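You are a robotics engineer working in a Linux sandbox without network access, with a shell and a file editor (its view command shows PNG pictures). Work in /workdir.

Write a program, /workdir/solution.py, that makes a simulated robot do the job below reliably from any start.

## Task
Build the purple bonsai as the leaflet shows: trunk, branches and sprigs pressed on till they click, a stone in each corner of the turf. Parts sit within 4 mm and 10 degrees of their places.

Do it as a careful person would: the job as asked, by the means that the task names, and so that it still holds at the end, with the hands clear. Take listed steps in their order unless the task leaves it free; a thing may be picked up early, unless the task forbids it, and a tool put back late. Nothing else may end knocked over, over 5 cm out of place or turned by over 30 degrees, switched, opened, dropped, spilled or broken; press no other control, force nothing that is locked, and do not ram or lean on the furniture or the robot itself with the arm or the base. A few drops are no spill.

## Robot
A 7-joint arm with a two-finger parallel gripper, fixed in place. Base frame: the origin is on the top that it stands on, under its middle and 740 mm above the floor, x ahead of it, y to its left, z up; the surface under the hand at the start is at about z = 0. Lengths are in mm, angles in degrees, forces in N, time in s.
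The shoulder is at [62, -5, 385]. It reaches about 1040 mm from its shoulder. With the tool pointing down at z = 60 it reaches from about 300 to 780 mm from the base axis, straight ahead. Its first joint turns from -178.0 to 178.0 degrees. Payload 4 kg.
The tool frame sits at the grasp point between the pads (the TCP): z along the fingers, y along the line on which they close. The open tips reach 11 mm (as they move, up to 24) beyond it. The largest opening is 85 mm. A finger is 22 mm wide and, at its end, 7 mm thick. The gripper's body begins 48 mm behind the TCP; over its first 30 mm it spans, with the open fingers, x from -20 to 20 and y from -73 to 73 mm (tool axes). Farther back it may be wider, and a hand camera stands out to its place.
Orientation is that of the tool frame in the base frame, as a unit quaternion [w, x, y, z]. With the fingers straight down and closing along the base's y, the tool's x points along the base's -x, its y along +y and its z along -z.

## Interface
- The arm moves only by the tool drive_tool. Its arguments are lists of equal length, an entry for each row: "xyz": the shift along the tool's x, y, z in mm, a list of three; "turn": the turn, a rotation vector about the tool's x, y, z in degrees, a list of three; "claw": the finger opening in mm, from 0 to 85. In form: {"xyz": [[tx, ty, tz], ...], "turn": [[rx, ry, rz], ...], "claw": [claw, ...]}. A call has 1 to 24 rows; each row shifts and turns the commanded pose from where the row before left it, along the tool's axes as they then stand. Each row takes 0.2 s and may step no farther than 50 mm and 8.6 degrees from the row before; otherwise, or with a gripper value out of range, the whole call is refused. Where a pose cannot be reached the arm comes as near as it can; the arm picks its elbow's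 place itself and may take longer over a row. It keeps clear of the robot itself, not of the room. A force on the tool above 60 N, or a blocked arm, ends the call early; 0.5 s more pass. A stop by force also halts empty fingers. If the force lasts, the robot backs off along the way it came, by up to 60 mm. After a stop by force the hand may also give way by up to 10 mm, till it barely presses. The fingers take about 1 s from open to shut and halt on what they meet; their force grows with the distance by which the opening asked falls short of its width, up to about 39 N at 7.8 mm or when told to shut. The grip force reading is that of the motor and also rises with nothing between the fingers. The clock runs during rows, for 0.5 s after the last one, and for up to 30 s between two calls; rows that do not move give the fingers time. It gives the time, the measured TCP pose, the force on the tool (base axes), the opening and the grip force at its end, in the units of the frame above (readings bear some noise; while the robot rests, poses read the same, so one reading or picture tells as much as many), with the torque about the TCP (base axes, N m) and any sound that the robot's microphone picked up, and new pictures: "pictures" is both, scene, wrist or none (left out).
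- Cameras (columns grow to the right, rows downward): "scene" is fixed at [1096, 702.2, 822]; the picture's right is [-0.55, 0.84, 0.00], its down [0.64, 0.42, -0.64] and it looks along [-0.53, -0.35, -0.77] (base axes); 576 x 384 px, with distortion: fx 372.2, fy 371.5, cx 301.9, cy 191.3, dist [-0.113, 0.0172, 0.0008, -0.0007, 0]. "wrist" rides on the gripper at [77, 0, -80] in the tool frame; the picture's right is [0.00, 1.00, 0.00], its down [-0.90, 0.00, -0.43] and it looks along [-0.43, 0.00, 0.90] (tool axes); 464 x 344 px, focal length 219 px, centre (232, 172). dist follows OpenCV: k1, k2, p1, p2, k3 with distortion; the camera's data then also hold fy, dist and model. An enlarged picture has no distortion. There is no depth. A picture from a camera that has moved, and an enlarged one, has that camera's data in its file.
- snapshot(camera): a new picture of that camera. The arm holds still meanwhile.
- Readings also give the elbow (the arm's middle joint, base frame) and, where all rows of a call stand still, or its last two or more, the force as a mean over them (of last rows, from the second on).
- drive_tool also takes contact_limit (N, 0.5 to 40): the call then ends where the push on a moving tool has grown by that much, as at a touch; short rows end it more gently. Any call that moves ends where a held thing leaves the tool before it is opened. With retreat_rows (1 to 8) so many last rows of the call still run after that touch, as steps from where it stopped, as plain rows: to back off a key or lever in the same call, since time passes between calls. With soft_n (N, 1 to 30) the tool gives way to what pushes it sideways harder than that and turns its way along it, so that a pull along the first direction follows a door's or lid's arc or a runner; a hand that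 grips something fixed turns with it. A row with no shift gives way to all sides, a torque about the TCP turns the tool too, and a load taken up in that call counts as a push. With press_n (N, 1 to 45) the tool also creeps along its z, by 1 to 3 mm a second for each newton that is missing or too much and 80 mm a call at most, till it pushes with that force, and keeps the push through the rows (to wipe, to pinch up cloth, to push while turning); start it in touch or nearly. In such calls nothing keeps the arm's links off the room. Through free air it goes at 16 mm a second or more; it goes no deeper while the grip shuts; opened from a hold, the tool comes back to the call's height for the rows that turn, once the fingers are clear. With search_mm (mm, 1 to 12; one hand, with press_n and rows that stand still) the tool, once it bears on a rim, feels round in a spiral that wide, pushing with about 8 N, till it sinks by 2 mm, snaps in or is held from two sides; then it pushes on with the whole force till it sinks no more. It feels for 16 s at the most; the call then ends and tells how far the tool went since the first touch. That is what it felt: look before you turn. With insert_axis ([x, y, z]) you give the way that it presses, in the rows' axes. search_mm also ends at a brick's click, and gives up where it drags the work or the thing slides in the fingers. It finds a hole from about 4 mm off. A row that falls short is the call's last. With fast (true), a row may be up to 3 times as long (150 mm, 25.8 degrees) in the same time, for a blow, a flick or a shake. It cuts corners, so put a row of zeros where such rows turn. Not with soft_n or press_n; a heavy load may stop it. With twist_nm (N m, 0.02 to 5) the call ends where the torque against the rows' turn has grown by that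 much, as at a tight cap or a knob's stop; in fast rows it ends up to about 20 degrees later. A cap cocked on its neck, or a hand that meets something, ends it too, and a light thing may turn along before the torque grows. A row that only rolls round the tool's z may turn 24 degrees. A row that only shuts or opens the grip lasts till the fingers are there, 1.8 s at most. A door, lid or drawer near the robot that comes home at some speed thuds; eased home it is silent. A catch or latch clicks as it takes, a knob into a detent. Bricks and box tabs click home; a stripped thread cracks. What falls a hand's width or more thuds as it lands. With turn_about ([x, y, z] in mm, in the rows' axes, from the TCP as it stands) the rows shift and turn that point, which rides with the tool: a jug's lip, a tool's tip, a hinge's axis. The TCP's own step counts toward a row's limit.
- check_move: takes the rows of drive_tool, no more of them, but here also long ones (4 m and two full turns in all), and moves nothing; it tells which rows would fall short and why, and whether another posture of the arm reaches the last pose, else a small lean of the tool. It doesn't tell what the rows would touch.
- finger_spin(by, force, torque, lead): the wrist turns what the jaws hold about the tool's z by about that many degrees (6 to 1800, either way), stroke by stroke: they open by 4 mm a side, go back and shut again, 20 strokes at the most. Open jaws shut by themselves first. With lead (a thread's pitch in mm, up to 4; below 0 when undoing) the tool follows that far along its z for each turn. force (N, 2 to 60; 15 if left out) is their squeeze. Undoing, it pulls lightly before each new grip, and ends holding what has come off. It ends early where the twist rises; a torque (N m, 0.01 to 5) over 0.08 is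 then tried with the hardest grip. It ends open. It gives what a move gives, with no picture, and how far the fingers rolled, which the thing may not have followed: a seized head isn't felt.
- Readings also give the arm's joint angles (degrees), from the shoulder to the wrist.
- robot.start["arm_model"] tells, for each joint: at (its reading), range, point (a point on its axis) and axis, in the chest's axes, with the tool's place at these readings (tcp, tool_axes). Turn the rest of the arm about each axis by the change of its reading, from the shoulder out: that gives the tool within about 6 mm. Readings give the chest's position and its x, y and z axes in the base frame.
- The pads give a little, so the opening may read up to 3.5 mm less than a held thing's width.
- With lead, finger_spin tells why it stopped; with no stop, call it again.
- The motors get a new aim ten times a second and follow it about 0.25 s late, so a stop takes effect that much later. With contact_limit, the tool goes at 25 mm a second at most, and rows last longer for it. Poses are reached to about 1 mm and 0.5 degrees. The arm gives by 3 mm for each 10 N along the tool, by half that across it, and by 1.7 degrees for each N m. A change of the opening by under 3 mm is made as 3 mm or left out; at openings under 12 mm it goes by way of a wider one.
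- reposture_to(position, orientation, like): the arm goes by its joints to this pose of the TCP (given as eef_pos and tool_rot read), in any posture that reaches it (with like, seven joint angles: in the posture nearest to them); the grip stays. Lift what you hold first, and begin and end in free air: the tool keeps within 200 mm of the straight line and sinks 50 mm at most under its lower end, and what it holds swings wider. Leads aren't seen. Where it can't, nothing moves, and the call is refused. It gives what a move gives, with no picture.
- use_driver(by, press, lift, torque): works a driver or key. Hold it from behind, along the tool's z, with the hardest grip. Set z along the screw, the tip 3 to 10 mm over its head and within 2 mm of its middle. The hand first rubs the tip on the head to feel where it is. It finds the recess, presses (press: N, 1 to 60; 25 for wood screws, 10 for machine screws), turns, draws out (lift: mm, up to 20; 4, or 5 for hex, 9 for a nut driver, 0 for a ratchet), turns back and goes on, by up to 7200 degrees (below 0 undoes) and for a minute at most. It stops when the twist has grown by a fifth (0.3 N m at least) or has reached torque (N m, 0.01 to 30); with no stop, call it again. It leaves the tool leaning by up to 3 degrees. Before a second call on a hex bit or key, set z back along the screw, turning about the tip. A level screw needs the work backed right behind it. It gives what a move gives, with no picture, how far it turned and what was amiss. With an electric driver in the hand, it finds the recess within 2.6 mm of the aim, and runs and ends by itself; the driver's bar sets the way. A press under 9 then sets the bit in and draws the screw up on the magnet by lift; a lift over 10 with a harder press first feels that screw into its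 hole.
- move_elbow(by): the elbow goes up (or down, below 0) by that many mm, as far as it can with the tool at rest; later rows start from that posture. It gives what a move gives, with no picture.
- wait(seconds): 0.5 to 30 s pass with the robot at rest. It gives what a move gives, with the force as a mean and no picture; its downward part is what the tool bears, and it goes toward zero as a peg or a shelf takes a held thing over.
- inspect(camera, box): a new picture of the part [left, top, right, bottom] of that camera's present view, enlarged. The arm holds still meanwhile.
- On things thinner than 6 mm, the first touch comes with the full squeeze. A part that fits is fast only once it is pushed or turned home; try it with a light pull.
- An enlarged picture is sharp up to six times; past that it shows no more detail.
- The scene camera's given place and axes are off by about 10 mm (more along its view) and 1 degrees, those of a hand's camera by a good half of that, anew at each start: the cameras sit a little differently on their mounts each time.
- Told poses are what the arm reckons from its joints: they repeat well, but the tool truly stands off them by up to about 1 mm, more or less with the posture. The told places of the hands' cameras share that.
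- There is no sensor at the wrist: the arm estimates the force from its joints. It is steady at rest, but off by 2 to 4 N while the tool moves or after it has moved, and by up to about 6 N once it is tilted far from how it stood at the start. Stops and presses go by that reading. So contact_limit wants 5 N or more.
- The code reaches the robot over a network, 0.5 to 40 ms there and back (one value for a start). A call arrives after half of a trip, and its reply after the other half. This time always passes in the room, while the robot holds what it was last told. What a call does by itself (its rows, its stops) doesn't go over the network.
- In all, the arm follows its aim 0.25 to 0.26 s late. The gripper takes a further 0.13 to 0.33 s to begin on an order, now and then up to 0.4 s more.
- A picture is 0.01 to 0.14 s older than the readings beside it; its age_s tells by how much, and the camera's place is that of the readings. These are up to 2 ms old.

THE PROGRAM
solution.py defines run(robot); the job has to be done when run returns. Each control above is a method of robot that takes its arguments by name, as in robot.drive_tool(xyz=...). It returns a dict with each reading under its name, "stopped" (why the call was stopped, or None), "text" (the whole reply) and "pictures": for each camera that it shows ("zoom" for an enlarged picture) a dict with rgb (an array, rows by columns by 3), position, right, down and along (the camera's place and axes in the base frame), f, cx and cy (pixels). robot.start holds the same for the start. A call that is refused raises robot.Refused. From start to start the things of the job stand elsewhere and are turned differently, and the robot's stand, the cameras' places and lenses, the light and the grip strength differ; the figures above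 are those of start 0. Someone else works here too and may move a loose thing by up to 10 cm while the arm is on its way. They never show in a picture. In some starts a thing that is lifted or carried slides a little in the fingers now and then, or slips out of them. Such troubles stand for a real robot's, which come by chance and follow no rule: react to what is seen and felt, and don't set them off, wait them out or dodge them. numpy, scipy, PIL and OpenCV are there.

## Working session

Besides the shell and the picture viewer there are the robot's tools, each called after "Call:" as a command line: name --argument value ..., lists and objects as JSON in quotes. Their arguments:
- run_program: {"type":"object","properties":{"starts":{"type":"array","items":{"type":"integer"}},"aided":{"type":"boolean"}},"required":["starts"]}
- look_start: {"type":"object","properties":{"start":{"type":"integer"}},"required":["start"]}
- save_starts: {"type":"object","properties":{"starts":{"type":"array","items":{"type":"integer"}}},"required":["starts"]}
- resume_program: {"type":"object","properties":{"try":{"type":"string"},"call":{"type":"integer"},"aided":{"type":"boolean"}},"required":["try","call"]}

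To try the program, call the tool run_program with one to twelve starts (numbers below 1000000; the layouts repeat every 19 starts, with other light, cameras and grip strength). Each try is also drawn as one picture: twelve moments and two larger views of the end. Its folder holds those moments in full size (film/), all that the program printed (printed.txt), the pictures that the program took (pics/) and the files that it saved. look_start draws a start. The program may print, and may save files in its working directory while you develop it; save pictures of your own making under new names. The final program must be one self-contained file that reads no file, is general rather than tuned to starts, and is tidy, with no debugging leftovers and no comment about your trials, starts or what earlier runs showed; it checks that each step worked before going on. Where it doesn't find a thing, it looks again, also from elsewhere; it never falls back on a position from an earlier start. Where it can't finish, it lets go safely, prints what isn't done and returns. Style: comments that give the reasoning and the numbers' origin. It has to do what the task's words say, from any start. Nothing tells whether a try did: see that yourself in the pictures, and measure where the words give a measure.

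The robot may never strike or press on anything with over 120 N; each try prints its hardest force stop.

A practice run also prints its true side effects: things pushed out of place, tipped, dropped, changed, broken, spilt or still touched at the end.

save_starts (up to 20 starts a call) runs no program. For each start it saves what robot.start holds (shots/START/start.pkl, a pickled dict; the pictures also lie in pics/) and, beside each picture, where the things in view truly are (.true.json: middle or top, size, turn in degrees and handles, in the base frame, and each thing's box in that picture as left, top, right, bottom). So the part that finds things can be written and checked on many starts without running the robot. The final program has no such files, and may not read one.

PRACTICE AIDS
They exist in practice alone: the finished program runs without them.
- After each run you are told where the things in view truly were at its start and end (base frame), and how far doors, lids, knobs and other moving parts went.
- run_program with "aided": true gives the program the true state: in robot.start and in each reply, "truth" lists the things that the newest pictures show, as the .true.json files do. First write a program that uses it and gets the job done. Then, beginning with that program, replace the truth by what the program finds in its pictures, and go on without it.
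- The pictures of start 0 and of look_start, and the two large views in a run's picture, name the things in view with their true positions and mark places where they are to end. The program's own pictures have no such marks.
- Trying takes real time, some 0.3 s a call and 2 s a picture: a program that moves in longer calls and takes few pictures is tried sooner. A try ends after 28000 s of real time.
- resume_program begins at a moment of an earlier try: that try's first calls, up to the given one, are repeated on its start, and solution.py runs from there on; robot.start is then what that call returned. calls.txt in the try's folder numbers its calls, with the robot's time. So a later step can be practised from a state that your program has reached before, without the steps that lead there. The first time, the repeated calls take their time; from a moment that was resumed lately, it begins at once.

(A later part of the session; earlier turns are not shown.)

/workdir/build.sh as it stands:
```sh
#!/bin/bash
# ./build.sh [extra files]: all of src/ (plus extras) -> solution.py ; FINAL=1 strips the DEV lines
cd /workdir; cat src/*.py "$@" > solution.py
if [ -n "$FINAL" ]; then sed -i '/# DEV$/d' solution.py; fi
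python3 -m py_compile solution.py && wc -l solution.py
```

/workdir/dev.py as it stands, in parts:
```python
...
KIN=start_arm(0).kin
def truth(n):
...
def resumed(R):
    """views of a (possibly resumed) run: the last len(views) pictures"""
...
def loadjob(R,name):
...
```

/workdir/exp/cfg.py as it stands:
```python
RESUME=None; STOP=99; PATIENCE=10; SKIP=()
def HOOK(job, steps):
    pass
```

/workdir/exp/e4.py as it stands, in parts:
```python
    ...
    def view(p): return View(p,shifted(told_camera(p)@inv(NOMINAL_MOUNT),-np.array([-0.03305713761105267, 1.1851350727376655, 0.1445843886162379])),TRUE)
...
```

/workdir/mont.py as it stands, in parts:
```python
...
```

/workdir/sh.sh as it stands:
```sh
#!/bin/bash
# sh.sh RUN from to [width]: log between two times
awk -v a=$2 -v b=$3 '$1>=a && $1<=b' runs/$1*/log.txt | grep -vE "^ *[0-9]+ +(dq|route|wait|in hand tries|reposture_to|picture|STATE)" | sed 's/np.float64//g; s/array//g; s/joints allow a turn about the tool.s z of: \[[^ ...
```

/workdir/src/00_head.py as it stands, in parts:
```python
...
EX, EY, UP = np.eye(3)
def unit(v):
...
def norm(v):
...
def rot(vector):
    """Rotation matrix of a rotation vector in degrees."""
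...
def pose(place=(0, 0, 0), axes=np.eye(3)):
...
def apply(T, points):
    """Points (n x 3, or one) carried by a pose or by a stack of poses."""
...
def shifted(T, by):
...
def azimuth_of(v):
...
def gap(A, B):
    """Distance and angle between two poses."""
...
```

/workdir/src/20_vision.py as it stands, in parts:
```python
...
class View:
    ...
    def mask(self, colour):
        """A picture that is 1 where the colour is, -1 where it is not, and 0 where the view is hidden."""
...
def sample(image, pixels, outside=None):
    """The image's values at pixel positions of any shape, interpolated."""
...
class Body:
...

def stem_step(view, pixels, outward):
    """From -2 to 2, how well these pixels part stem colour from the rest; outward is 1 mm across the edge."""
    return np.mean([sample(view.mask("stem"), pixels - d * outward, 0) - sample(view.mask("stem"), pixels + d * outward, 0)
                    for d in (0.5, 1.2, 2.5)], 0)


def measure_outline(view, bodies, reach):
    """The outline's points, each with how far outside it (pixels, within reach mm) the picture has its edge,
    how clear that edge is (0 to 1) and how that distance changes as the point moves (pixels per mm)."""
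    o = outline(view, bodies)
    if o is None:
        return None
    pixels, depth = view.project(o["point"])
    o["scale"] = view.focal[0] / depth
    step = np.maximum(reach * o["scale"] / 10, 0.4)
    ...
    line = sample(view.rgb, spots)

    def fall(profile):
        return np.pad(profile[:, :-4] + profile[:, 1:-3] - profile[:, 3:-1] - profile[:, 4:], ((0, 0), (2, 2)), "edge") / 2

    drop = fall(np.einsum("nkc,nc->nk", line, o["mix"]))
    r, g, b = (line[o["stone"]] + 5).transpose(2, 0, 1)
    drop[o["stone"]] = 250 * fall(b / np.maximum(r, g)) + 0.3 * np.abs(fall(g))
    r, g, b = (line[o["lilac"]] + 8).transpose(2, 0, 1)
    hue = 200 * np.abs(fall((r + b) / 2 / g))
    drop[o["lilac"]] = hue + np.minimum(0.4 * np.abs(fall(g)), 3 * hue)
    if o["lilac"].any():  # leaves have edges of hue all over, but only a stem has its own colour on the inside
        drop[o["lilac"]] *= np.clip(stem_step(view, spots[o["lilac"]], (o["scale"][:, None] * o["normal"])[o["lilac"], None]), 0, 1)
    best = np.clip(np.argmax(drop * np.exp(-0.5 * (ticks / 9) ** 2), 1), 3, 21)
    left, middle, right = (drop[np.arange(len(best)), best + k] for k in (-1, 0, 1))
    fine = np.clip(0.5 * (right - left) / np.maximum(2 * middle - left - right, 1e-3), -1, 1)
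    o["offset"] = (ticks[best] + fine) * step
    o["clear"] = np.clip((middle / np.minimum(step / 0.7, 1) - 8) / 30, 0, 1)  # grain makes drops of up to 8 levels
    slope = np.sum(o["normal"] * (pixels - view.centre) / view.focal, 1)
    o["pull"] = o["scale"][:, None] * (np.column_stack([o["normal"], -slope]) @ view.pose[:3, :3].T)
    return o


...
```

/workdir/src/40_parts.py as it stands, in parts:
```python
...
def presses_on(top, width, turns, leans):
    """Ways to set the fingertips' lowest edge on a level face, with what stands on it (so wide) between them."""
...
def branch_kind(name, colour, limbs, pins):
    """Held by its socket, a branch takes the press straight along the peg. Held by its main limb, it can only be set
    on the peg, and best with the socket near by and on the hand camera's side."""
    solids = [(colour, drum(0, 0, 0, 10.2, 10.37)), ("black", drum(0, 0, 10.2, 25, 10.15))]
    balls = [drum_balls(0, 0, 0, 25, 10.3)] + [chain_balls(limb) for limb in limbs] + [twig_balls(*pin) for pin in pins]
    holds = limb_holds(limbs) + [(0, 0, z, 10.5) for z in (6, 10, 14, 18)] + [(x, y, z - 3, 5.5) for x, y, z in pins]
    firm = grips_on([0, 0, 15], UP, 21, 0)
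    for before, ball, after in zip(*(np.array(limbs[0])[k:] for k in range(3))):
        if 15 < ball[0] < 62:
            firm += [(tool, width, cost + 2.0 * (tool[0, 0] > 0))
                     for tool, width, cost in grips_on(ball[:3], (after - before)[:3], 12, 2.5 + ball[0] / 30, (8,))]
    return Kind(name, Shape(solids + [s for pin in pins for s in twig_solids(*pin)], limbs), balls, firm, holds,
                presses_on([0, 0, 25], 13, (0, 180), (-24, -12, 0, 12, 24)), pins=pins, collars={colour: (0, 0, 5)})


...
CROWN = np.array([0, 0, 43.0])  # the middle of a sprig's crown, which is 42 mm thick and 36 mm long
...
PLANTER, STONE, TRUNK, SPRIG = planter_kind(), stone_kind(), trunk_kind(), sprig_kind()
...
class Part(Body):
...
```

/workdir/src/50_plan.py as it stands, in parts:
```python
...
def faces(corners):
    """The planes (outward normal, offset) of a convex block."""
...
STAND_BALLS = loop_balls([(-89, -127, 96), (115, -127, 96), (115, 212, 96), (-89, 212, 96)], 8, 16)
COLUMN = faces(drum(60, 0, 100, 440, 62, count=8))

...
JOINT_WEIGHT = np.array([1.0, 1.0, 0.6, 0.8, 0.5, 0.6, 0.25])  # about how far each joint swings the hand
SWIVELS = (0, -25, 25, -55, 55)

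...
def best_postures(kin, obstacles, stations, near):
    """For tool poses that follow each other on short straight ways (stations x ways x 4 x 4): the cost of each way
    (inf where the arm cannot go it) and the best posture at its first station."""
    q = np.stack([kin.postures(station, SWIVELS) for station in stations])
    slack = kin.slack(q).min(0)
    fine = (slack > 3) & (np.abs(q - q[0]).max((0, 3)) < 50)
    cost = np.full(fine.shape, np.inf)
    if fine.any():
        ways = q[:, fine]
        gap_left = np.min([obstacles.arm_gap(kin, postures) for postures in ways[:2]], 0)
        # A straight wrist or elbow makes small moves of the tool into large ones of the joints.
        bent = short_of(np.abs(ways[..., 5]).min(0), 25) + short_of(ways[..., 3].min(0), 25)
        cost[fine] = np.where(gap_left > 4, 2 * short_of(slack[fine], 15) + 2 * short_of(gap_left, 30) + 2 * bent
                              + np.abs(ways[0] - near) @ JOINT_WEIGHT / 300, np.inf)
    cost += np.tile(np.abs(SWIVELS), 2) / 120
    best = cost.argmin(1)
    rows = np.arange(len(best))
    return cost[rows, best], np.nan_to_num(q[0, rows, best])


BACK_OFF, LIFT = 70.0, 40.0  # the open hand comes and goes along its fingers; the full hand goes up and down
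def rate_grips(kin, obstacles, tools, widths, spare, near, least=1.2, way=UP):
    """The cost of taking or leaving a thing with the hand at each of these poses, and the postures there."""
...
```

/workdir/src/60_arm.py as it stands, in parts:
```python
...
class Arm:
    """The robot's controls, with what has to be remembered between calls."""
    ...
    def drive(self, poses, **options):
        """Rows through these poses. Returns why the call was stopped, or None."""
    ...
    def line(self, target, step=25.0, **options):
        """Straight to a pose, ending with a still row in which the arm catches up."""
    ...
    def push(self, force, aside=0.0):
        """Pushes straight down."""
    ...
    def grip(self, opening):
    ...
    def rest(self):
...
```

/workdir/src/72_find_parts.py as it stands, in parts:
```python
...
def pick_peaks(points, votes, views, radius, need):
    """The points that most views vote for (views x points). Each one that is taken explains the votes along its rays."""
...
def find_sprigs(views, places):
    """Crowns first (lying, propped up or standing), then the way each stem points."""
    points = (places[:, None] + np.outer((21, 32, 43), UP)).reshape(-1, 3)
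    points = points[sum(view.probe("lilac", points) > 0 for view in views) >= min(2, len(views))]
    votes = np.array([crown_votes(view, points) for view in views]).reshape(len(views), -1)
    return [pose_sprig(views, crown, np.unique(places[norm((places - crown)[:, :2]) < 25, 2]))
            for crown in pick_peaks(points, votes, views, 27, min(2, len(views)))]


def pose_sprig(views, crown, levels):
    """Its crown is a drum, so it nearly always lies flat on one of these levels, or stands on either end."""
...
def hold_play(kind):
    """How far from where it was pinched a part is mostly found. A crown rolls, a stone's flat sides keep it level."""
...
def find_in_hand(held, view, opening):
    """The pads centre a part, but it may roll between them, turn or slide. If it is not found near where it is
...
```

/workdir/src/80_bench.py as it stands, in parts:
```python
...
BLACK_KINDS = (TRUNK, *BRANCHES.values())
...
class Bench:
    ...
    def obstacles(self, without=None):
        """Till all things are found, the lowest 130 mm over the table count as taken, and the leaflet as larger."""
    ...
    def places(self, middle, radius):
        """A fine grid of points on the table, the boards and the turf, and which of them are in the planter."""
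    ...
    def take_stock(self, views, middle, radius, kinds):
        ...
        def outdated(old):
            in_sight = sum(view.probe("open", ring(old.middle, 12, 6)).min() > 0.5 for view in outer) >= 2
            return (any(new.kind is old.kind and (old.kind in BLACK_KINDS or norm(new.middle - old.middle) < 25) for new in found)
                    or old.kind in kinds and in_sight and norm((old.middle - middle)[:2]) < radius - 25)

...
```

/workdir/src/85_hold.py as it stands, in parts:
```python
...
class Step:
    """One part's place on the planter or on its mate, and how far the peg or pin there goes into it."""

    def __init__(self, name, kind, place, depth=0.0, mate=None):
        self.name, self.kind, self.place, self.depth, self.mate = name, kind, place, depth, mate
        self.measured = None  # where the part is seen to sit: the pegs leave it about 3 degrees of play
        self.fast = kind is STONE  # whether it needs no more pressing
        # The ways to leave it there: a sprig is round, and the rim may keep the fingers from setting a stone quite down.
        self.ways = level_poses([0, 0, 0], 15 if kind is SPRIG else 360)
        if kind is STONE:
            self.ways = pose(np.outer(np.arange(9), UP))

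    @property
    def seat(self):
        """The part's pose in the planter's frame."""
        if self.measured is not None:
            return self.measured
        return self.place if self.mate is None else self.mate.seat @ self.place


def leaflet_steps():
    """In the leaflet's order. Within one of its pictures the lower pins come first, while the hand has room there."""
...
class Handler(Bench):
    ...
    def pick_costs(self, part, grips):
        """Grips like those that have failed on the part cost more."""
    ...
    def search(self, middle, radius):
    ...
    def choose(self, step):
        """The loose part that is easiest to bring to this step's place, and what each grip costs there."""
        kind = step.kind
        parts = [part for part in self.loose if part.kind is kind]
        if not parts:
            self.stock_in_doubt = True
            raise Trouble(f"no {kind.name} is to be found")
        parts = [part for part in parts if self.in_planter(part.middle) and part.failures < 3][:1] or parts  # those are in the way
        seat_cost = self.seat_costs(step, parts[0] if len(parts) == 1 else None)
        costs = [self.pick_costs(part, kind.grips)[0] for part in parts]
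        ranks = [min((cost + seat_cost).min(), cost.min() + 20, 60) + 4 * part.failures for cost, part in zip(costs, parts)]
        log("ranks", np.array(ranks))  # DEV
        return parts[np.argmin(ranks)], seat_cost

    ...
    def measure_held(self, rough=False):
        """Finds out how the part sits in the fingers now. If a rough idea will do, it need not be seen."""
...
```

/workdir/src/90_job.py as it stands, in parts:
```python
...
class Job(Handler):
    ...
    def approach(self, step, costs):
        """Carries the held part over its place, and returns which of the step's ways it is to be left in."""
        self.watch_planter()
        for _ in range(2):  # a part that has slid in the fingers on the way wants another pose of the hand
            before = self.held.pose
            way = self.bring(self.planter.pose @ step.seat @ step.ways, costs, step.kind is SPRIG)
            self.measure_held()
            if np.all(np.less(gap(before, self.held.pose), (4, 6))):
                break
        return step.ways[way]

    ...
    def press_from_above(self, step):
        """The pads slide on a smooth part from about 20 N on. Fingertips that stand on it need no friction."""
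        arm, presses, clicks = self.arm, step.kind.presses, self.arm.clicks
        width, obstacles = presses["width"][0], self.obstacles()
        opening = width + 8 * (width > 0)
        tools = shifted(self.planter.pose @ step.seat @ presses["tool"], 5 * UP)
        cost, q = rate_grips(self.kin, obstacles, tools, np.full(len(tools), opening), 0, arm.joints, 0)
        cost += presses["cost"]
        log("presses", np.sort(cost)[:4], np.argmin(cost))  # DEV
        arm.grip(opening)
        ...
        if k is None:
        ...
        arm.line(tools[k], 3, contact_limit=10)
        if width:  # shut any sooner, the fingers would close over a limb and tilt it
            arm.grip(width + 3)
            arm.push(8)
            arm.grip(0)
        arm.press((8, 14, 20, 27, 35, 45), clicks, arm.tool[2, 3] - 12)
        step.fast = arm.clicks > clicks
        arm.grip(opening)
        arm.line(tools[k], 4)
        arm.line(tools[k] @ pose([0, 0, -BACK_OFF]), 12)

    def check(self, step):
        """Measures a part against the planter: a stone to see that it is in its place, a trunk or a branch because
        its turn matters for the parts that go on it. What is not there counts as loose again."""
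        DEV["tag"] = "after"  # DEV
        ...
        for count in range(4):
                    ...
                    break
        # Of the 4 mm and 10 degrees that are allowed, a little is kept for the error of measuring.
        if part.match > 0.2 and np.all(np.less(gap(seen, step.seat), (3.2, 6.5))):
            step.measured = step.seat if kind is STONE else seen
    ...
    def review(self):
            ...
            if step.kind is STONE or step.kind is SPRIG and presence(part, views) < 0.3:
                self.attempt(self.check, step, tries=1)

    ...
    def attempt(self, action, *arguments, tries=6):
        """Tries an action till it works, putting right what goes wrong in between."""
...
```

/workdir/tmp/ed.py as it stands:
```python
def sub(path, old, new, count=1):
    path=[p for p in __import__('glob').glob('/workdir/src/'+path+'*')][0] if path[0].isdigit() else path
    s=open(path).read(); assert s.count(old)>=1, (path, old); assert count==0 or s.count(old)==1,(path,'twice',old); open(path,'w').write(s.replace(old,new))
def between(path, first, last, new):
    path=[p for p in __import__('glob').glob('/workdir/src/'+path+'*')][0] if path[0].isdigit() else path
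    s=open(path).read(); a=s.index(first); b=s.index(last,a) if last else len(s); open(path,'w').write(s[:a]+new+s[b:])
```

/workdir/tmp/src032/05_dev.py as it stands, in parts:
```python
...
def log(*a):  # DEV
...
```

```bash
cd /workdir/tmp; cat > e1.py <<'EOF'
from ed import *
# duplicates
sub('72','''    return [pose_sprig(views, crown, np.unique(places[norm((places - crown)[:, :2]) < 25, 2]))
            for crown in pick_peaks(points, votes, views, 27, min(2, len(views)))]
''','''    sprigs = [pose_sprig(views, crown, np.unique(places[norm((places - crown)[:, :2]) < 25, 2]))
              for crown in pick_peaks(points, votes, views, 27, min(2, len(views)))]
    sprigs.sort(key=lambda sprig: -sprig.match * sprig.seen)
    return [sprig for k, sprig in enumerate(sprigs) if not any(sprig.is_at(better) for better in sprigs[:k])]
''')
sub('40','''    @property
    def middle(self):
        return apply(self.pose, self.kind.middle)
''','''    @property
    def middle(self):
        return apply(self.pose, self.kind.middle)

    def is_at(self, other):
        """Whether two finds of a kind must be one and the same thing. A sprig's stem may have been mistaken."""
        heart = CROWN if self.kind is SPRIG else self.kind.middle
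        return norm(apply(self.pose - other.pose, heart)) < 25
''')
sub('80','(old.kind in BLACK_KINDS or norm(new.middle - old.middle) < 25)','(old.kind in BLACK_KINDS or new.is_at(old))')
sub('85','cost.min() + 20, 60) + 4 * part.failures for','cost.min() + 20, 35) + 4 * part.failures ** 2 for')
# pole
sub('50','''    fine = (slack > 3) & (np.abs(q - q[0]).max((0, 3)) < 50)
''','''    fine = (slack > 3) & (np.abs(q - q[0]).max((0, 3)) < 50) & (q[0, ..., 0] < POLE_HEADING)
''')
sub('50','''COLUMN = faces(''','''POLE_HEADING = 123  # seen from the shoulder; the arm cannot swing past it
COLUMN = faces(''')
sub('50','SWIVELS = (0, -25, 25, -55, 55)','SWIVELS = (0, -25, 25, -55, 55, 80)  # the last one reaches round the pole')
# wall
between('20','def stem_step(','def measure_outline','''def stem_colour(view, pixels, outward, distances):
    """The stem's mask at these distances beyond some edge pixels; outward is 1 mm across the edge."""
    return np.array([sample(view.mask("stem"), pixels + distance * outward, 0) for distance in distances])


def stem_step(view, pixels, outward):
    """From -2 to 2, how well these pixels part stem colour from the rest."""
    return np.mean(stem_colour(view, pixels, outward, (-0.5, -1.2, -2.5)) - stem_colour(view, pixels, outward, (0.5, 1.2, 2.5)), 0)


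''')
between('20','    r, g, b = (line[o["lilac"]] + 8)','    best = np.clip(np.argmax(drop','''    if o["lilac"].any():
        # Leaves have edges of hue all over, but only a stem has its own colour on the inside. Before a wall of that
        # same colour, it shows by its brightness.
        r, g, b = (line[o["lilac"]] + 8).transpose(2, 0, 1)
        hue, light = 200 * np.abs(fall((r + b) / 2 / g)), np.abs(fall(g))
        edges = view, spots[o["lilac"]], (o["scale"][:, None] * o["normal"])[o["lilac"], None]
        drop[o["lilac"]] = ((hue + np.minimum(0.4 * light, 3 * hue)) * np.clip(stem_step(*edges), 0, 1)
                            + 1.5 * light * (stem_colour(*edges, (1.5, 4, 7, 10, 14)).min(0) > 0))
''')
sub('90','''            self.measure_held()
            if np.all(np.less(gap(before''','''            self.measure_held(rough=step.kind is SPRIG)  # it was seen after the pick, and touch can make up for a little
            if np.all(np.less(gap(before''')
sub('90','''            self.measure_held()
            costs = costs''','''            self.measure_held(rough=step.kind is SPRIG)
            costs = costs''')
# press
sub('40','presses_on([0, 0, 25], 13, (0, 180), (-24, -12, 0, 12, 24))','presses_on([2, 0, 25], 13, (0, 180), np.arange(-18, 19, 3))')
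sub('90','''        if width:  # shut any sooner, the fingers would close over a limb and tilt it
            arm.grip(width + 3)
            arm.push(8)
            arm.grip(0)
''','''        if width:  # shut any sooner or any farther, the fingers would ride up on a limb and tilt it
            arm.grip(width + 3)
            arm.push(8)
            arm.grip(width - 1 if width > 12 else 0)
''')
sub('90','''        arm.line(tools[k], 4)
        arm.line(tools[k] @ pose([0, 0, -BACK_OFF]), 12)
''','''        arm.line(arm.aim @ pose([0, 0, -BACK_OFF]), 18)  # briskly: after a hard push the arm's aim may still lie 10 mm too deep
''')
# stones
sub('85','''        # The ways to leave it there: a sprig is round, and the rim may keep the fingers from setting a stone quite down.
''','''        # The ways to leave it there: a sprig is round, and the rim may keep the fingers from setting a stone quite down.
        # A stone is a little lopsided, and turns back by about 2 degrees as it settles.
''')
sub('85','self.ways = pose(np.outer(np.arange(9), UP))','self.ways = pose(np.outer(np.arange(9), UP), rot(2 * UP))')
sub('90','    def check(self, step):','    def check(self, step, limits=(3, 5)):')
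sub('90','''        its turn matters for the parts that go on it. What is not there counts as loose again."""''','''        its turn matters for the parts that go on it. What is not there counts as loose again. Of the 4 mm and
        10 degrees that are allowed, the limits keep some for the error of measuring."""''')
sub('90','''        # Of the 4 mm and 10 degrees that are allowed, a little is kept for the error of measuring.
        if part.match > 0.2 and np.all(np.less(gap(seen, step.seat), (3.2, 6.5))):''','''        if part.match > 0.2 and np.all(np.less(gap(seen, step.seat), limits if kind is STONE else (3.2, 6.5))):''')
sub('90','self.attempt(self.check, step, tries=1)','self.attempt(self.check, step, (3.8, 8.5), tries=1)')
EOF
python e1.py; cd ..; cat > tmp/t23.py <<'EOF'
from dev import *
V=resumed('034_start37')
job,steps=loadjob('034_start37','trouble1')
for k in (164,166,172,182,188):
    h=Part(SPRIG,job.held.pose.copy(),hold_play(SPRIG)); h.held=True
    f=find_in_hand(h,V[k],V[k].meta['opening']); print(k,f,h.match,h.seen,h.pose[:3,3],h.pose[:3,2])
job,steps=loadjob('034_start37','trouble5')
job.loose.pop(1)
for p in job.loose[1:]:
    c,q=job.pick_costs(p,p.kind.grips); f=np.isfinite(c)
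    print(p.kind.name,p.middle,p.pose[:3,2],f.sum()); 
    for k in np.argsort(c)[:f.sum()][:6]: print('   %.1f'%c[k],q[k].round())
for run,st in (('034_start51','set6'),('033_start23','set6'),('033_start45','set7')):
    job,steps=loadjob(run,st); job.built=job.built[:int(st[3])]; step=job.built[-1]; presses=step.kind.presses; ob=job.obstacles()
    tools = shifted(job.planter.pose @ step.seat @ presses["tool"], 5 * UP)
    cost, q = rate_grips(job.kin, ob, tools, np.full(len(tools), 21), 0, job.arm.joints, 0); print(step.name,(cost+presses['cost']).round(1).reshape(2,-1))
EOF
python tmp/t23.py;  python tmp/b2.py | tail -1;  python tmp/h1.py "[{}]" | tail -1
```

```text
164 True 1.0 45 [41.53  0.67 28.16] [-0.97 -0.   -0.25]
166 True 1.0 45 [40.7   0.81 30.38] [-0.95 -0.   -0.3 ]
172 True 0.9787234042553191 47 [40.8   0.9  30.56] [-0.95 -0.   -0.3 ]
182 True 1.0 43 [37.69  1.29 29.72] [-0.95 -0.01 -0.31]
188 True 0.9111111111111111 45 [41.62  1.   28.84] [-0.97 -0.01 -0.26]
sprig [ 12.08 309.48  36.48] [ 0.94  0.35 -0.01] 34
   0.7 [ 76.  56.  -0. 108. -27.  45. 146.]
   0.7 [ 76.  56.  -0. 108. -28.  45. -34.]
   0.8 [ 76.  54. -32. 120.  53.  34.  52.]
   0.8 [ 65.  56. -31. 115.  28.  33.  86.]
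   0.8 [ 70.  54.  -0. 119. -49.  35.  -1.]
   0.9 [  76.   54.  -32.  120.   53.   34. -128.]
sprig [-116.36  212.09   21.55] [-0.99 -0.15 -0.  ] 10
   3.1 [ 85.  74. -57. 114.  56.  56.  13.]
   3.5 [  85.   74.  -57.  114. -123.  -56.   13.]
   3.9 [-168.   75.   56.  117.  -52.   45.   82.]
   4.3 [-167.   81.   53.  103.  -33.   58.   59.]
   4.5 [-167.   81.   53.  103.  -33.   58. -121.]
   4.9 [-162.  102.   69.   88.  -42.   83. -116.]
long branch [[inf inf 2.  1.7 1.5 1.4 1.7 2.  2.2 2.4 2.6 2.9 inf]
 [inf 3.  2.8 2.6 2.5 2.3 2.1 1.8 1.9 2.1 2.5 inf inf]]
long branch [[2.2 2.  1.8 1.6 1.4 1.2 1.6 1.8 2.  2.2 2.4 inf inf]
 [inf inf 2.4 2.2 2.  1.8 1.6 1.2 1.4 1.6 1.8 2.  2.2]]
short branch [[4.1 3.7 3.4 3.2 3.  2.8 2.5 2.7 2.9 3.1 3.4 3.6 3.8]
 [3.5 3.3 3.2 3.  2.8 2.7 2.5 2.7 2.9 3.2 3.4 3.6 4.1]]
src rms [1.52 1.14 1.52] med 0.75 >1.5/3/6: 19 8 3 of 81 scene ok 70 22s
{} 70 rms [1.33 1.35 1.42 1.83] match [8.7 9.7] 3s
```

```bash
cd /workdir; sed -i 's/SWIVELS = (0, -25, 25, -55, 55, 80)/SWIVELS = (0, -25, 25, -55, 55, -80)/' src/50_plan.py; cat > tmp/t24.py <<'EOF'
from dev import *
for n in range(19):
    T=truth(n); P=np.array([t['centre'] for t in T if any(k in t['name'] for k in ('sprig','stone','branch','trunk')) and 'board' not in t['name']]); a=azimuth_of(P-KIN.shoulder)
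    d=np.maximum(np.maximum(-97-P[:,0],P[:,0]-123),0); e=np.maximum(np.maximum(-135-P[:,1],P[:,1]-220),0)
    print(n,len(P),a.min().round(),a.max().round(),'to plate',np.sort(np.hypot(d,e))[:3].round())
job,steps=loadjob('034_start37','trouble5')
p=job.loose[3]
c,q=job.pick_costs(p,p.kind.grips); f=np.isfinite(c)
for k in np.argsort(c)[:f.sum()][:12]: print('   %.1f'%c[k],q[k].round())
EOF
python tmp/t24.py
```

```text
0 15 11.0 93.0 to plate [130. 137. 220.]
1 15 6.0 91.0 to plate [ 84. 150. 172.]
2 15 9.0 89.0 to plate [114. 163. 220.]
3 15 -41.0 42.0 to plate [181. 238. 303.]
4 15 11.0 86.0 to plate [ 74.  85. 118.]
5 15 -43.0 38.0 to plate [251. 263. 273.]
6 15 -39.0 41.0 to plate [103. 199. 243.]
7 15 -0.0 91.0 to plate [103. 146. 157.]
8 15 11.0 92.0 to plate [108. 126. 126.]
9 15 2.0 88.0 to plate [ 23.  78. 124.]
10 15 -5.0 89.0 to plate [  9. 135. 144.]
11 15 7.0 114.0 to plate [ 26.  65. 175.]
12 20 8.0 92.0 to plate [111. 154. 154.]
13 15 9.0 90.0 to plate [ 96. 197. 202.]
14 15 10.0 87.0 to plate [ 80. 110. 173.]
15 15 5.0 86.0 to plate [110. 149. 162.]
16 15 9.0 84.0 to plate [ 37.  87. 131.]
17 15 7.0 90.0 to plate [ 69.  84. 129.]
18 18 49.0 130.0 to plate [22. 22. 90.]
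   2.8 [ 94.  89. -77. 119.  80.  88. -21.]
   3.1 [ 85.  74. -57. 114.  56.  56.  13.]
   3.5 [  85.   74.  -57.  114. -123.  -56.   13.]
   3.9 [-168.   75.   56.  117.  -52.   45.   82.]
   4.3 [-167.   81.   53.  103.  -33.   58.   59.]
   4.5 [-167.   81.   53.  103.  -33.   58. -121.]
   4.7 [ 90.  91. -76. 106.  68.  89.  -2.]
   5.2 [  90.   91.  -76.  106. -112.  -89.   -2.]
   6.8 [-168.   82.   52.  104.  -34.   56.   60.]
   7.0 [-168.   82.   52.  104.  -34.   56. -120.]
```

```bash
cd /workdir; sed -i 's/ \& (q\[0, ..., 0\] < POLE_HEADING)/ \& (np.abs(q[0, ..., 0]) < POLE_HEADING)/; s/# seen from the shoulder; the arm cannot swing past it/# seen from the shoulder; the arm cannot swing past it, nor need it go as far the other way/' src/50_plan.py; grep -n POLE src/50_plan.py; PAT=3 ./prep.py 034_start51 held5 7; python tmp/lint.py | head -3
```

```text
20:POLE_HEADING = 123  # seen from the shoulder; the arm cannot swing past it, nor need it go as far the other way
82:    fine = (slack > 3) & (np.abs(q - q[0]).max((0, 3)) < 50) & (np.abs(q[0, ..., 0]) < POLE_HEADING)
2748 solution.py
034_start51 call 521 t 790.0 [['521', '790.0', 's', 'inspect'], ['522', '792.7', 's', 'reposture_to']]
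undefined set()
unused {'sys', 'run', 'least_squares', 'wrap', 'ndimage'}
unused methods/attrs set()
```

Call:
resume_program --try "034_start51" --call 521 --aided true

```text
start 51: the program ran to its end; ended at 1207 s after 281 calls; force stops 0; side effects: none; picture: runs/035_start51/film.png
truly, at the start (base frame, mm): tree planter middle [566.0, 216.0, 41.0], turned -178.0 degrees; marble stone middle [553.0, 385.0, 10.0], turned -154.0 degrees; marble stone middle [472.0, 378.0, 10.0], turned -152.0 degrees; marble stone middle [248.0, 460.0, 10.0], turned -124.0 degrees; marble stone middle [351.0, 459.0, 10.0], turned -65.0 degrees; wrapped trunk middle [882.0, 127.0, 47.0], turned 83.0 degrees; long branch middle [847.0, 257.0, 50.0], turned 174.0 degrees; short branch middle [859.0, 390.0, 32.0], turned 69.0 degrees; forked branch middle [758.0, 137.0, 33.0], turned 169.0 degrees; round sprig middle [365.0, 371.0, 21.0], turned 51.0 degrees; round sprig middle [74.0, 417.0, 21.0], turned -175.0 degrees; round sprig middle [241.0, 383.0, 35.0], turned -175.0 degrees; round sprig middle [301.0, 359.0, 35.0], turned 88.0 degrees; round sprig middle [343.0, 124.0, 21.0], turned 111.0 degrees; round sprig middle [59.0, 316.0, 21.0], turned 42.0 degrees; round sprig middle [361.0, 243.0, 21.0], turned -133.0 degrees
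truly, at the end (base frame, mm): tree planter middle [567.0, 216.0, 41.0], turned -178.0 degrees; marble stone middle [640.0, 252.0, 66.0], turned -179.0 degrees; marble stone middle [642.0, 185.0, 66.0], turned -180.0 degrees; marble stone middle [495.0, 180.0, 66.0], turned -178.0 degrees; marble stone middle [492.0, 247.0, 66.0], turned -178.0 degrees; wrapped trunk middle [577.0, 200.0, 153.0], turned -177.0 degrees; long branch middle [664.0, 221.0, 163.0], turned -177.0 degrees; short branch middle [495.0, 213.0, 182.0], turned -177.0 degrees; forked branch middle [584.0, 141.0, 203.0], turned -177.0 degrees; round sprig middle [365.0, 371.0, 21.0], turned 51.0 degrees; round sprig middle [74.0, 417.0, 21.0], turned -175.0 degrees; round sprig middle [241.0, 383.0, 35.0], turned -175.0 degrees; round sprig middle [301.0, 359.0, 35.0], turned 88.0 degrees; round sprig middle [343.0, 124.0, 21.0], turned 111.0 degrees; round sprig middle [59.0, 316.0, 21.0], turned 42.0 degrees; round sprig middle [361.0, 243.0, 21.0], turned -133.0 degrees
10 left, 0 mishaps
```

```bash
cd /workdir; python tmp/pr.py 035; grep -A28 " presses" runs/035_start51/log.txt | grep drive_tool | sed 's/.insert_axis[^}]*//; s/joints allow.*\]//' | cut -c1-150 | head -14; ./sh.sh 034_start46 1690 1900 170 | grep -vE "drive_tool|aimed|touch at|pushed|truth" | head -40; ./sh.sh 034_start49 900 930 200 | head -20
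```

```text
035_start51  long b k 4  z181 -1.7/F8,2/w16 -2.0/F8,1/w12 -2.0/F8,1/w12 -2.2/F14,4/w12 -2.4/F21,7/w12 -2.4/F28,8/w12 -2.5/F36,11/w12 -2.7/F46,14/w12 -2.7/F33,11/w12 -2.8/F25,
035_start51  short  k 19  z200 -1.4/F7,3/w16 -1.1/F8,2/w14 -1.1/F8,2/w14 -1.9/F14,4/w14!
 591 drive_tool {} -> t858 [617.3, 155.9, 219.1] F[-0.8, 0.1, -1.3] w20.7 
 598 drive_tool {} -> t870 [612.9, 217.7, 196.1] F[0.1, -1.6, 0.8] w20.7 
 599 drive_tool {'contact_limit': 10} -> t872 [610.9, 217.9, 181.4] F[0.0, 0.3, 1.2] w20.7 
 599 drive_tool {} -> t873 [610.9, 217.9, 181.4] F[0.0, 0.3, 1.2] w16.0 
 601 drive_tool {'press_n': 8, } -> t874 [612.1, 218.4, 179.7] F[-2.0, 0.2, 7.5] w16.0 
 602 drive_tool {} -> t876 [612.0, 218.1, 179.4] F[-1.3, -0.7, 7.8] w12.0 
 604 drive_tool {'press_n': 8, } -> t877 [612.0, 218.1, 179.4] F[-1.2, -0.7, 7.8] w12.0 
 606 drive_tool {'press_n': 14, } -> t878 [612.3, 218.2, 179.2] F[-3.9, -1.5, 14.3] w12.0 
 608 drive_tool {'press_n': 20, } -> t879 [612.4, 218.1, 179.0] F[-6.7, -2.7, 20.7] w12.0 
 609 drive_tool {'press_n': 27, } -> t881 [612.3, 218.1, 179.0] F[-7.5, -3.0, 27.6] w12.0 
 611 drive_tool {'press_n': 35, } -> t882 [612.3, 218.1, 178.9] F[-10.6, -4.3, 35.5] w12.0 
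 613 drive_tool {'press_n': 45, } -> t883 [612.2, 218.1, 178.7] F[-13.3, -5.3, 45.5] w12.0 
 740 drive_tool {} -> t1020 [563.5, 163.0, 240.0] F[1.2, -1.1, 2.1] w20.7 
 745 drive_tool {} -> t1028 [533.7, 214.3, 214.9] F[-0.8, -0.4, 0.5] w20.7 
1696 in hand [0.9 0.5 0.3] [14.4  0.4 26.3] match 0.92 37
1697 watch [-0.7 -0.3  0. ] 0.1 match 0.67 735
1697 bring [0.8 0.9 1.3 2.4] 17 0.0
1709 in hand [-0.9  0.   0. ] [-0.1 -0.7 -0.1] match 0.92 39
1712    registered 0.60 682
1712    registered 0.63 49
1712 line up: held [-0.1 -0.  -0. ] [ 0.3  0.3 -0.1] match 0.96 [67] target [ 0.5  0.3 -0.1] match 0.77 [85] doubt (1.5, 0.6) pic 206
1722 pressed 9 2.4 [0. 0. 0.]
1729 ===== sprig 3 on the short branch
1730 TROUBLE no sprig is to be found
1760 follow planter [(([525.7, 237.3,  -0.6]), (0.672463768115942)), (([525.7, 237.4,  -0.2]), (0.6741818181818182))]
1760 leaflet match 0.8567839195979899 [-0.4  0.   0. ]
1762 sprig board [220.  279.9] score 1.27
1765 branch board [844.7 279. ] score 1.49
1766 stock [('sprig', 428, 79, 21, 90)] 1
1766 ranks [4.6]
1782 stock [('sprig', 427, 77, 21, 90)] 1
1782 located match 0.90 49
1782 pick 19 seat 336 both 2 best 5.2
1795 grip 255 cost 5.2 width 42.0 z in part [-0.5 -0.5 -0.7] at [10.4 10.4 57.7] z [ 0.6 -0.4 -0.7]
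1797 sharpened 0.4 0.8 match 0.88 94
1806 in hand [0.4 0.2 0.3] [95.   1.  95.9] match 1.00 41
1807 watch [-0.9 -0.2 -0. ] 0.0 match 0.58 577
1807 bring [1.5 3.3 4.1 4.6] 12 0.0
1813 TROUBLE the arm was stopped on its way (the held thing left the tool)
1831 stock [('sprig', 416, 53, 21, 90)] 1
1832 ranks [20.7]
1845 stock [('sprig', 419, 52, 15, 72)] 1
1845 located match 0.73 33
1845 pick 11 seat 336 both 0 best inf
1847 detour 6.9 64 133
1854 grip 0 cost 6.9 width 42.0 z in part [-0.4  0.8 -0.5] at [  8.2 -14.2  52.5] z [ 0.  -0.2 -1. ]
1855 sharpened 7.0 7.0 match 0.92 84
1865 in hand [ 1.6 -1.4 -2.3] [-105.4    2.6  -57.3] match 1.00 47
1865 bring [5.4 5.6 6.1 7. ] 25 False
 902 check [-0.2  0.2  0.3] [ 0.1 -0.2 -0.1] match 0.60 0.71 base [-0.   0.1  0. ]
 902    truth [558.0, 155.0, 203.0] -126.0 0 err [ 0.4 -0.3  0.2] az -36 tilt 0
 903 tune scene [ 0.4  1.  -0.2] match 0.64 729
 903 ===== sprig 1 on the forked branch
 903 ranks [ 2.3  2.2  2.7  4.4  2.  60.   2.2  3.4 60.  20.9]
 913 stock [('sprig', 164, 268, 35, 90)] 10
 913 located match 0.88 34
 913    truth [167.0, 268.0, 35.0] 82.0 90 err [ 0.1 -0.6  0. ] az 82 tilt 90
 913 pick 38 seat 504 both 23 best 1.9
 914 drive_tool {} -> t993 [216.1, 269.7, 178.1] F[2.4, -0.5, 2.9] w55.9 
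 917 grip 262 cost 1.9 width 42.0 z in part [ 0.6 -0.4 -0.7] at [-12.8   7.4  57.7] z [-0.7  0.1 -0.7]
 918 sharpened 0.2 0.4 match 0.92 77
 918    truth [167.0, 268.0, 35.0] 82.0 90 err [ 0.4 -0.4  0.1] az 82 tilt 90
 919 drive_tool {} -> t1000 [221.0, 261.5, 77.3] F[1.8, -0.4, 1.7] w55.9 
 921 drive_tool {'contact_limit': 7} -> t1002 [194.6, 264.0, 49.8] F[1.3, -0.1, 0.6] w55.9 
 922 drive_tool {} -> t1004 [194.8, 264.0, 49.8] F[1.2, -0.1, 0.6] w0.0 
 923 drive_tool {} -> t1006 [194.8, 264.0, 49.7] F[1.3, -0.3, 0.5] w55.6 
 924 drive_tool {} -> t1008 [244.5, 259.5, 99.8] F[1.3, -1.0, 3.2] w55.6 
 924 TROUBLE the fingers did not get round the sprig
 926 ranks [ 2.3  1.9  2.6  4.4 60.   2.   3.4 60.  20.9  6.8]
```

```bash
cd /workdir; grep -A40 " presses" runs/035_start51/log.txt | grep -vE "dq|reposture|route|wait" | sed 's/.insert_axis[^}]*//; s/joints allow[^]]*\]//' | cut -c1-170 | sed -n 18,36p; grep -n "picture" runs/034_start49/log.txt | awk '$2>=913 && $2<=919'; grep -E "^ *(1813|1814|18[0-3][0-9]) " runs/034_start46/log.txt | grep -E "reposture|drive" | cut -c1-200 | head -12
```

```text
 613 drive_tool {'press_n': 45, } -> t883 [612.2, 218.1, 178.7] F[-13.3, -5.3, 45.5] w12.0 
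 613 pressed 45 11.3 [-3.  -1.1  0. ]
 615 drive_tool {} -> t884 [612.3, 218.2, 178.7] F[-9.3, -5.3, 33.3] w12.0 
 616 drive_tool {} -> t885 [612.2, 218.1, 178.6] F[-9.5, -4.8, 25.4] w12.0  | heard: snap
 618 drive_tool {} -> t886 [611.3, 217.9, 178.4] F[-9.5, -4.8, 20.6] w12.0 
 619 drive_tool {} -> t887 [611.0, 217.9, 178.5] F[-5.7, -3.3, 14.0] w12.0 
 620 drive_tool {} -> t889 [610.4, 217.9, 179.0] F[-0.5, -1.1, 0.3] w21.3 
 621 drive_tool {} -> t890 [618.8, 217.6, 240.3] F[-0.8, -0.7, 0.8] w21.3 
 623 picture 10 after f342
--
 740 presses [2.5 2.6 2.7 2.8] 19
 740 drive_tool {} -> t1020 [563.5, 163.0, 240.0] F[1.2, -1.1, 2.1] w20.7 
 745 drive_tool {} -> t1028 [533.7, 214.3, 214.9] F[-0.8, -0.4, 0.5] w20.7 
 746 drive_tool {'contact_limit': 10} -> t1030 [533.9, 214.3, 199.6] F[-1.3, -1.7, 0.3] w20.7 
 746 drive_tool {} -> t1030 [533.8, 214.3, 199.6] F[-1.3, -1.7, 0.2] w16.0 
 748 drive_tool {'press_n': 8, } -> t1032 [534.3, 214.7, 198.2] F[-1.8, -1.8, 7.2] w16.0 
 749 drive_tool {} -> t1033 [534.3, 214.7, 198.5] F[-1.6, -0.5, 7.6] w14.0 
 751 drive_tool {'press_n': 8, } -> t1034 [534.3, 214.8, 198.5] F[-1.5, -0.6, 7.7] w14.0 
 751 pressed 8 12.0 [0. 0. 0.]
1219: 913 picture 120 locate f425
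1232: 918 picture 121 before f653
1801 drive_tool {} -> t1873 [397.5, 89.0, 35.5] F[0.0, -1.2, 1.1] w31.6 joints allow a turn about the tool's z of: [180.0, -320.0]
1804 drive_tool {'contact_limit': 25} -> t1876 [398.1, 89.0, 75.2] F[0.5, -2.1, -0.4] w31.6 joints allow a turn about the tool's z of: [180.0, -320.0]
1810 reposture_to {} -> t1880 [415.6, 113.5, 177.0] F[0.0, -1.7, 0.2] w31.6 
1813 reposture_to {} -> t1882 [402.5, 120.7, 245.7] F[0.2, -2.1, 0.8] w1.6 heard: thud | stopped: the held thing left the tool; the commanded pose is now the measured one
1814 drive_tool {} -> t1885 [402.5, 120.3, 246.1] F[0.0, -1.8, 0.3] w30.1 joints allow a turn about the tool's z of: [110.0, -230.0]
1815 reposture_to {} -> t1887 [385.8, 144.2, 255.0] F[0.9, -1.3, 0.0] w30.1 
1817 reposture_to {} -> t1888 [339.5, 200.6, 256.2] F[0.5, -1.1, 0.7] w30.1 
1820 reposture_to {} -> t1892 [460.6, 99.8, 343.2] F[1.6, -1.0, 0.6] w30.1 
1821 reposture_to {} -> t1894 [641.7, 121.6, 459.8] F[-0.7, -1.6, -1.0] w30.1 
1822 reposture_to {} -> t1896 [694.7, 134.6, 553.0] F[-0.4, -1.9, -2.3] w30.1 
1824 reposture_to {} -> t1898 [656.4, 80.8, 543.4] F[-1.0, -2.3, -1.1] w30.1 
1825 reposture_to {} -> t1901 [437.8, 71.8, 287.3] F[0.6, -1.9, -0.8] w30.1 
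```

```bash
cd /workdir; cat > exp/lat.py <<'EOF'
def _press(self, forces, clicks, floor):
    log("EXP A: plain press")
    self.push(12); self.push(20)
    log("EXP B: plain lateral rows")
    for _ in range(3): self.drive([shifted(self.aim, [-1, -0.4, 0])] * 2)
    log("EXP C: press again, no aside")
    self.push(20); self.push(20)
    log("EXP D: press with aside 2")
    self.push(20, np.array([-2, -0.8, 0])); self.push(20)
    self.push(30)
    log("EXP E: soft")
    try:
        self.drive([self.aim] * 6, press_n=30, insert_axis=(-self.aim[2, :3]).tolist(), soft_n=3)
        self.drive([self.aim] * 6, press_n=30, insert_axis=(-self.aim[2, :3]).tolist(), soft_n=3)
    except Trouble as e: log(e)
    log("EXP F: tilted axis")
    for _ in range(2): self.drive([self.aim] * 4, press_n=30, insert_axis=(unit([-0.3, -0.12, -1]) @ self.aim[:3, :3]).tolist())
    log("EXP G: unload by 2 mm rows")
    for _ in range(7): self.drive([shifted(self.aim, 2 * UP)] * 2)
    raise SystemExit
Arm.press = _press
EOF
MAIN=exp/lat.py PAT=1 ./prep.py 035_start51 set6 5; head -c 300 runs/035_start51/calls.txt | tail -3; grep STATE runs/035_start51/log.txt | head -5
```

```text
2769 solution.py
035_start51 call 569 t 857.3 [['569', '857.3', 's', 'drive_tool'], ['570', '858.4', 's', 'drive_tool']]
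14 21.3 s wait
15 21.3 s inspect
16 23.2 s repost 535 STATE bench t 790.0
 568 STATE held5 t 835.9
 590 STATE set6 t 857.3
 629 STATE done5 t 902.0
 693 STATE held6 t 984.1
```

Call:
resume_program --try "035_start51" --call 569

```text
start 51: the program ran to its end; ended at 900 s after 32 calls; force stops 0; side effects: tree long is still touched; picture: runs/036_start51/film.png
truly, at the start (base frame, mm): tree planter middle [566.0, 216.0, 41.0], turned -178.0 degrees; marble stone middle [553.0, 385.0, 10.0], turned -154.0 degrees; marble stone middle [472.0, 378.0, 10.0], turned -152.0 degrees; marble stone middle [248.0, 460.0, 10.0], turned -124.0 degrees; marble stone middle [351.0, 459.0, 10.0], turned -65.0 degrees; wrapped trunk middle [882.0, 127.0, 47.0], turned 83.0 degrees; long branch middle [847.0, 257.0, 50.0], turned 174.0 degrees; short branch middle [859.0, 390.0, 32.0], turned 69.0 degrees; forked branch middle [758.0, 137.0, 33.0], turned 169.0 degrees; round sprig middle [365.0, 371.0, 21.0], turned 51.0 degrees; round sprig middle [74.0, 417.0, 21.0], turned -175.0 degrees; round sprig middle [241.0, 383.0, 35.0], turned -175.0 degrees; round sprig middle [301.0, 359.0, 35.0], turned 88.0 degrees; round sprig middle [343.0, 124.0, 21.0], turned 111.0 degrees; round sprig middle [59.0, 316.0, 21.0], turned 42.0 degrees; round sprig middle [361.0, 243.0, 21.0], turned -133.0 degrees
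truly, at the end (base frame, mm): tree planter middle [567.0, 216.0, 41.0], turned -178.0 degrees; marble stone middle [640.0, 252.0, 66.0], turned -179.0 degrees; marble stone middle [642.0, 185.0, 66.0], turned -180.0 degrees; marble stone middle [495.0, 180.0, 66.0], turned -178.0 degrees; marble stone middle [492.0, 247.0, 66.0], turned -178.0 degrees; wrapped trunk middle [577.0, 200.0, 153.0], turned -178.0 degrees; long branch middle [664.0, 220.0, 163.0], turned -178.0 degrees; short branch middle [854.0, 391.0, 32.0], turned 72.0 degrees; forked branch middle [764.0, 134.0, 33.0], turned 171.0 degrees; round sprig middle [365.0, 371.0, 21.0], turned 51.0 degrees; round sprig middle [74.0, 417.0, 21.0], turned -175.0 degrees; round sprig middle [241.0, 383.0, 35.0], turned -175.0 degrees; round sprig middle [301.0, 359.0, 35.0], turned 88.0 degrees; round sprig middle [343.0, 124.0, 21.0], turned 111.0 degrees; round sprig middle [59.0, 316.0, 21.0], turned 42.0 degrees; round sprig middle [361.0, 243.0, 21.0], turned -133.0 degrees
```

```bash
cd /workdir; grep -vE "dq|reposture|route|wait" runs/036_start51/log.txt | sed 's/.insert_axis[^]]*\]//; s/joints allow[^]]*\]//; s/drive_tool//' | cut -c1-150 | tail -34
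```

```text
  48  {} -> t858 [617.2, 155.9, 219.1] F[-0.8, 0.1, -1.3] w20.7 
  55  {} -> t871 [612.8, 217.8, 195.7] F[1.4, -0.3, -0.1] w20.7 
  56  {'contact_limit': 10} -> t872 [611.1, 217.8, 180.8] F[0.7, -0.9, 1.0] w20.7 
  57  {} -> t873 [611.1, 217.8, 180.7] F[0.7, -0.9, 1.0] w16.0 
  58  {'press_n': 8, } -> t875 [611.9, 218.7, 179.4] F[-1.5, -1.2, 7.5] w16.0 
  59  {} -> t876 [612.3, 218.2, 179.2] F[-4.0, -0.6, 8.9] w12.0 
  59 EXP A: plain press
  61  {'press_n': 12, } -> t877 [612.3, 218.2, 179.2] F[-4.8, -1.0, 11.5] w12.0 
  63  {'press_n': 20, } -> t878 [612.3, 218.2, 179.1] F[-8.2, -2.4, 19.5] w12.0 
  63 EXP B: plain lateral rows
  64  {} -> t879 [612.3, 218.3, 179.1] F[-7.6, -2.9, 20.8] w12.0 
  65  {} -> t880 [612.2, 218.2, 179.0] F[-5.3, -2.0, 19.8] w12.0 
  66  {} -> t881 [612.3, 218.0, 179.1] F[-3.5, -0.7, 17.7] w12.0 
  66 EXP C: press again, no aside
  67  {'press_n': 20, } -> t882 [612.3, 218.0, 179.1] F[-4.6, -1.0, 20.8] w12.0 
  69  {'press_n': 20, } -> t884 [612.3, 218.0, 179.1] F[-4.6, -1.0, 20.8] w12.0 
  69 EXP D: press with aside 2
  70  {'press_n': 20, } -> t885 [611.2, 217.9, 178.3] F[-1.9, -0.5, 19.8] w12.0  | heard: snap
  72  {'press_n': 20, } -> t886 [610.3, 217.7, 178.2] F[-3.0, -0.6, 20.2] w12.0 
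  73  {'press_n': 30, } -> t888 [610.3, 217.7, 178.1] F[-6.7, -1.7, 29.8] w12.0 
  73 EXP E: soft
  75  {'press_n': 30, , 'soft_n': 3} -> t889 [610.1, 217.7, 178.0] F[-3.5, -1.7, 30.0] w12.0 
  77  {'press_n': 30, , 'soft_n': 3} -> t891 [609.9, 217.7, 178.0] F[-2.9, -2.2, 29.7] w12.0 
  77 EXP F: tilted axis
  78  {'press_n': 30, } -> t892 [609.9, 217.7, 178.0] F[-4.3, -2.8, 33.2] w12.0 
  80  {'press_n': 30, } -> t894 [609.9, 217.7, 178.0] F[-4.3, -2.1, 34.5] w12.0 
  80 EXP G: unload by 2 mm rows
  81  {} -> t894 [610.0, 217.6, 178.1] F[-2.4, -2.0, 29.0] w12.0 
  82  {} -> t895 [610.0, 217.6, 178.1] F[-1.9, -1.8, 27.4] w12.0 
  84  {} -> t896 [610.0, 217.6, 178.1] F[-0.4, -1.2, 24.3] w12.0 
  85  {} -> t897 [610.1, 217.6, 178.1] F[1.0, -0.6, 21.1] w12.0 
  86  {} -> t898 [610.0, 217.6, 178.2] F[2.4, 0.0, 17.9] w12.0 
  87  {} -> t899 [610.0, 217.5, 178.2] F[3.8, 0.5, 14.7] w12.0 
  88  {} -> t900 [608.9, 217.2, 178.4] F[4.0, -0.1, 12.4] w11.2 
```

```bash
cd /workdir; cat > tmp/sf.py <<'EOF'
import glob,re,sys
import numpy as np
np.set_printoptions(precision=2,suppress=True,linewidth=170)
C={}; Lr={}
for R in sorted(glob.glob('/workdir/runs/03[0-4]_*')):
    L=[l for l in open(R+'/log.txt').read().splitlines()]; step=''
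    def rd(m):
        g=re.search(r"drive_tool (\{.*?\}) -> t\S+ \[([^\]]*)\] F\[([^\]]*)\] w(\S+)",m); return g and (g.group(1),np.array(eval(g.group(2))),np.array(eval(g.group(3))))
    for i,l in enumerate(L):
        if '=====' in l: step=l.split('=====')[1].split()[0]
        if ' pressed ' in l and i+1<len(L):
            a,b=rd(L[i-1]),rd(L[i+1])
            if a and b and b[0]=='{}' and a[2][2]>8:
                C.setdefault(step,[]).append((0.17*a[2][2]-(b[1]-a[1])[2])/max(a[2][2]-b[2][2],.1))
                Lr.setdefault(step,[]).append((np.hypot(*a[2][:2]),a[2][2]))
for k in C: print(k,len(C[k]),'mm/N',np.percentile(C[k],(5,25,50,75,95)),'lat',np.percentile(np.array(Lr[k])[:,0],(25,50,90)),'Fz',np.percentile(np.array(Lr[k])[:,1],(25,50,90,100)))
EOF
python tmp/sf.py
```

```text
trunk 21 mm/N [0.46 0.52 0.62 0.77 0.81] lat [2.66 3.3  4.79] Fz [13.8 14.4 20.1 21. ]
long 33 mm/N [0.5  0.59 0.66 0.71 0.81] lat [ 5.7  13.42 18.56] Fz [17.5  44.   45.28 45.7 ]
short 27 mm/N [0.44 0.51 0.55 0.67 0.83] lat [3.47 6.06 7.56] Fz [16.25 18.4  24.02 28.  ]
sprig 114 mm/N [0.36 0.44 0.53 0.67 1.02] lat [1.92 3.38 5.92] Fz [ 9.22 12.5  28.17 29.5 ]
forked 22 mm/N [0.46 0.52 0.58 0.71 0.97] lat [2.48 4.45 6.15] Fz [11.32 16.45 21.49 25.5 ]
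```

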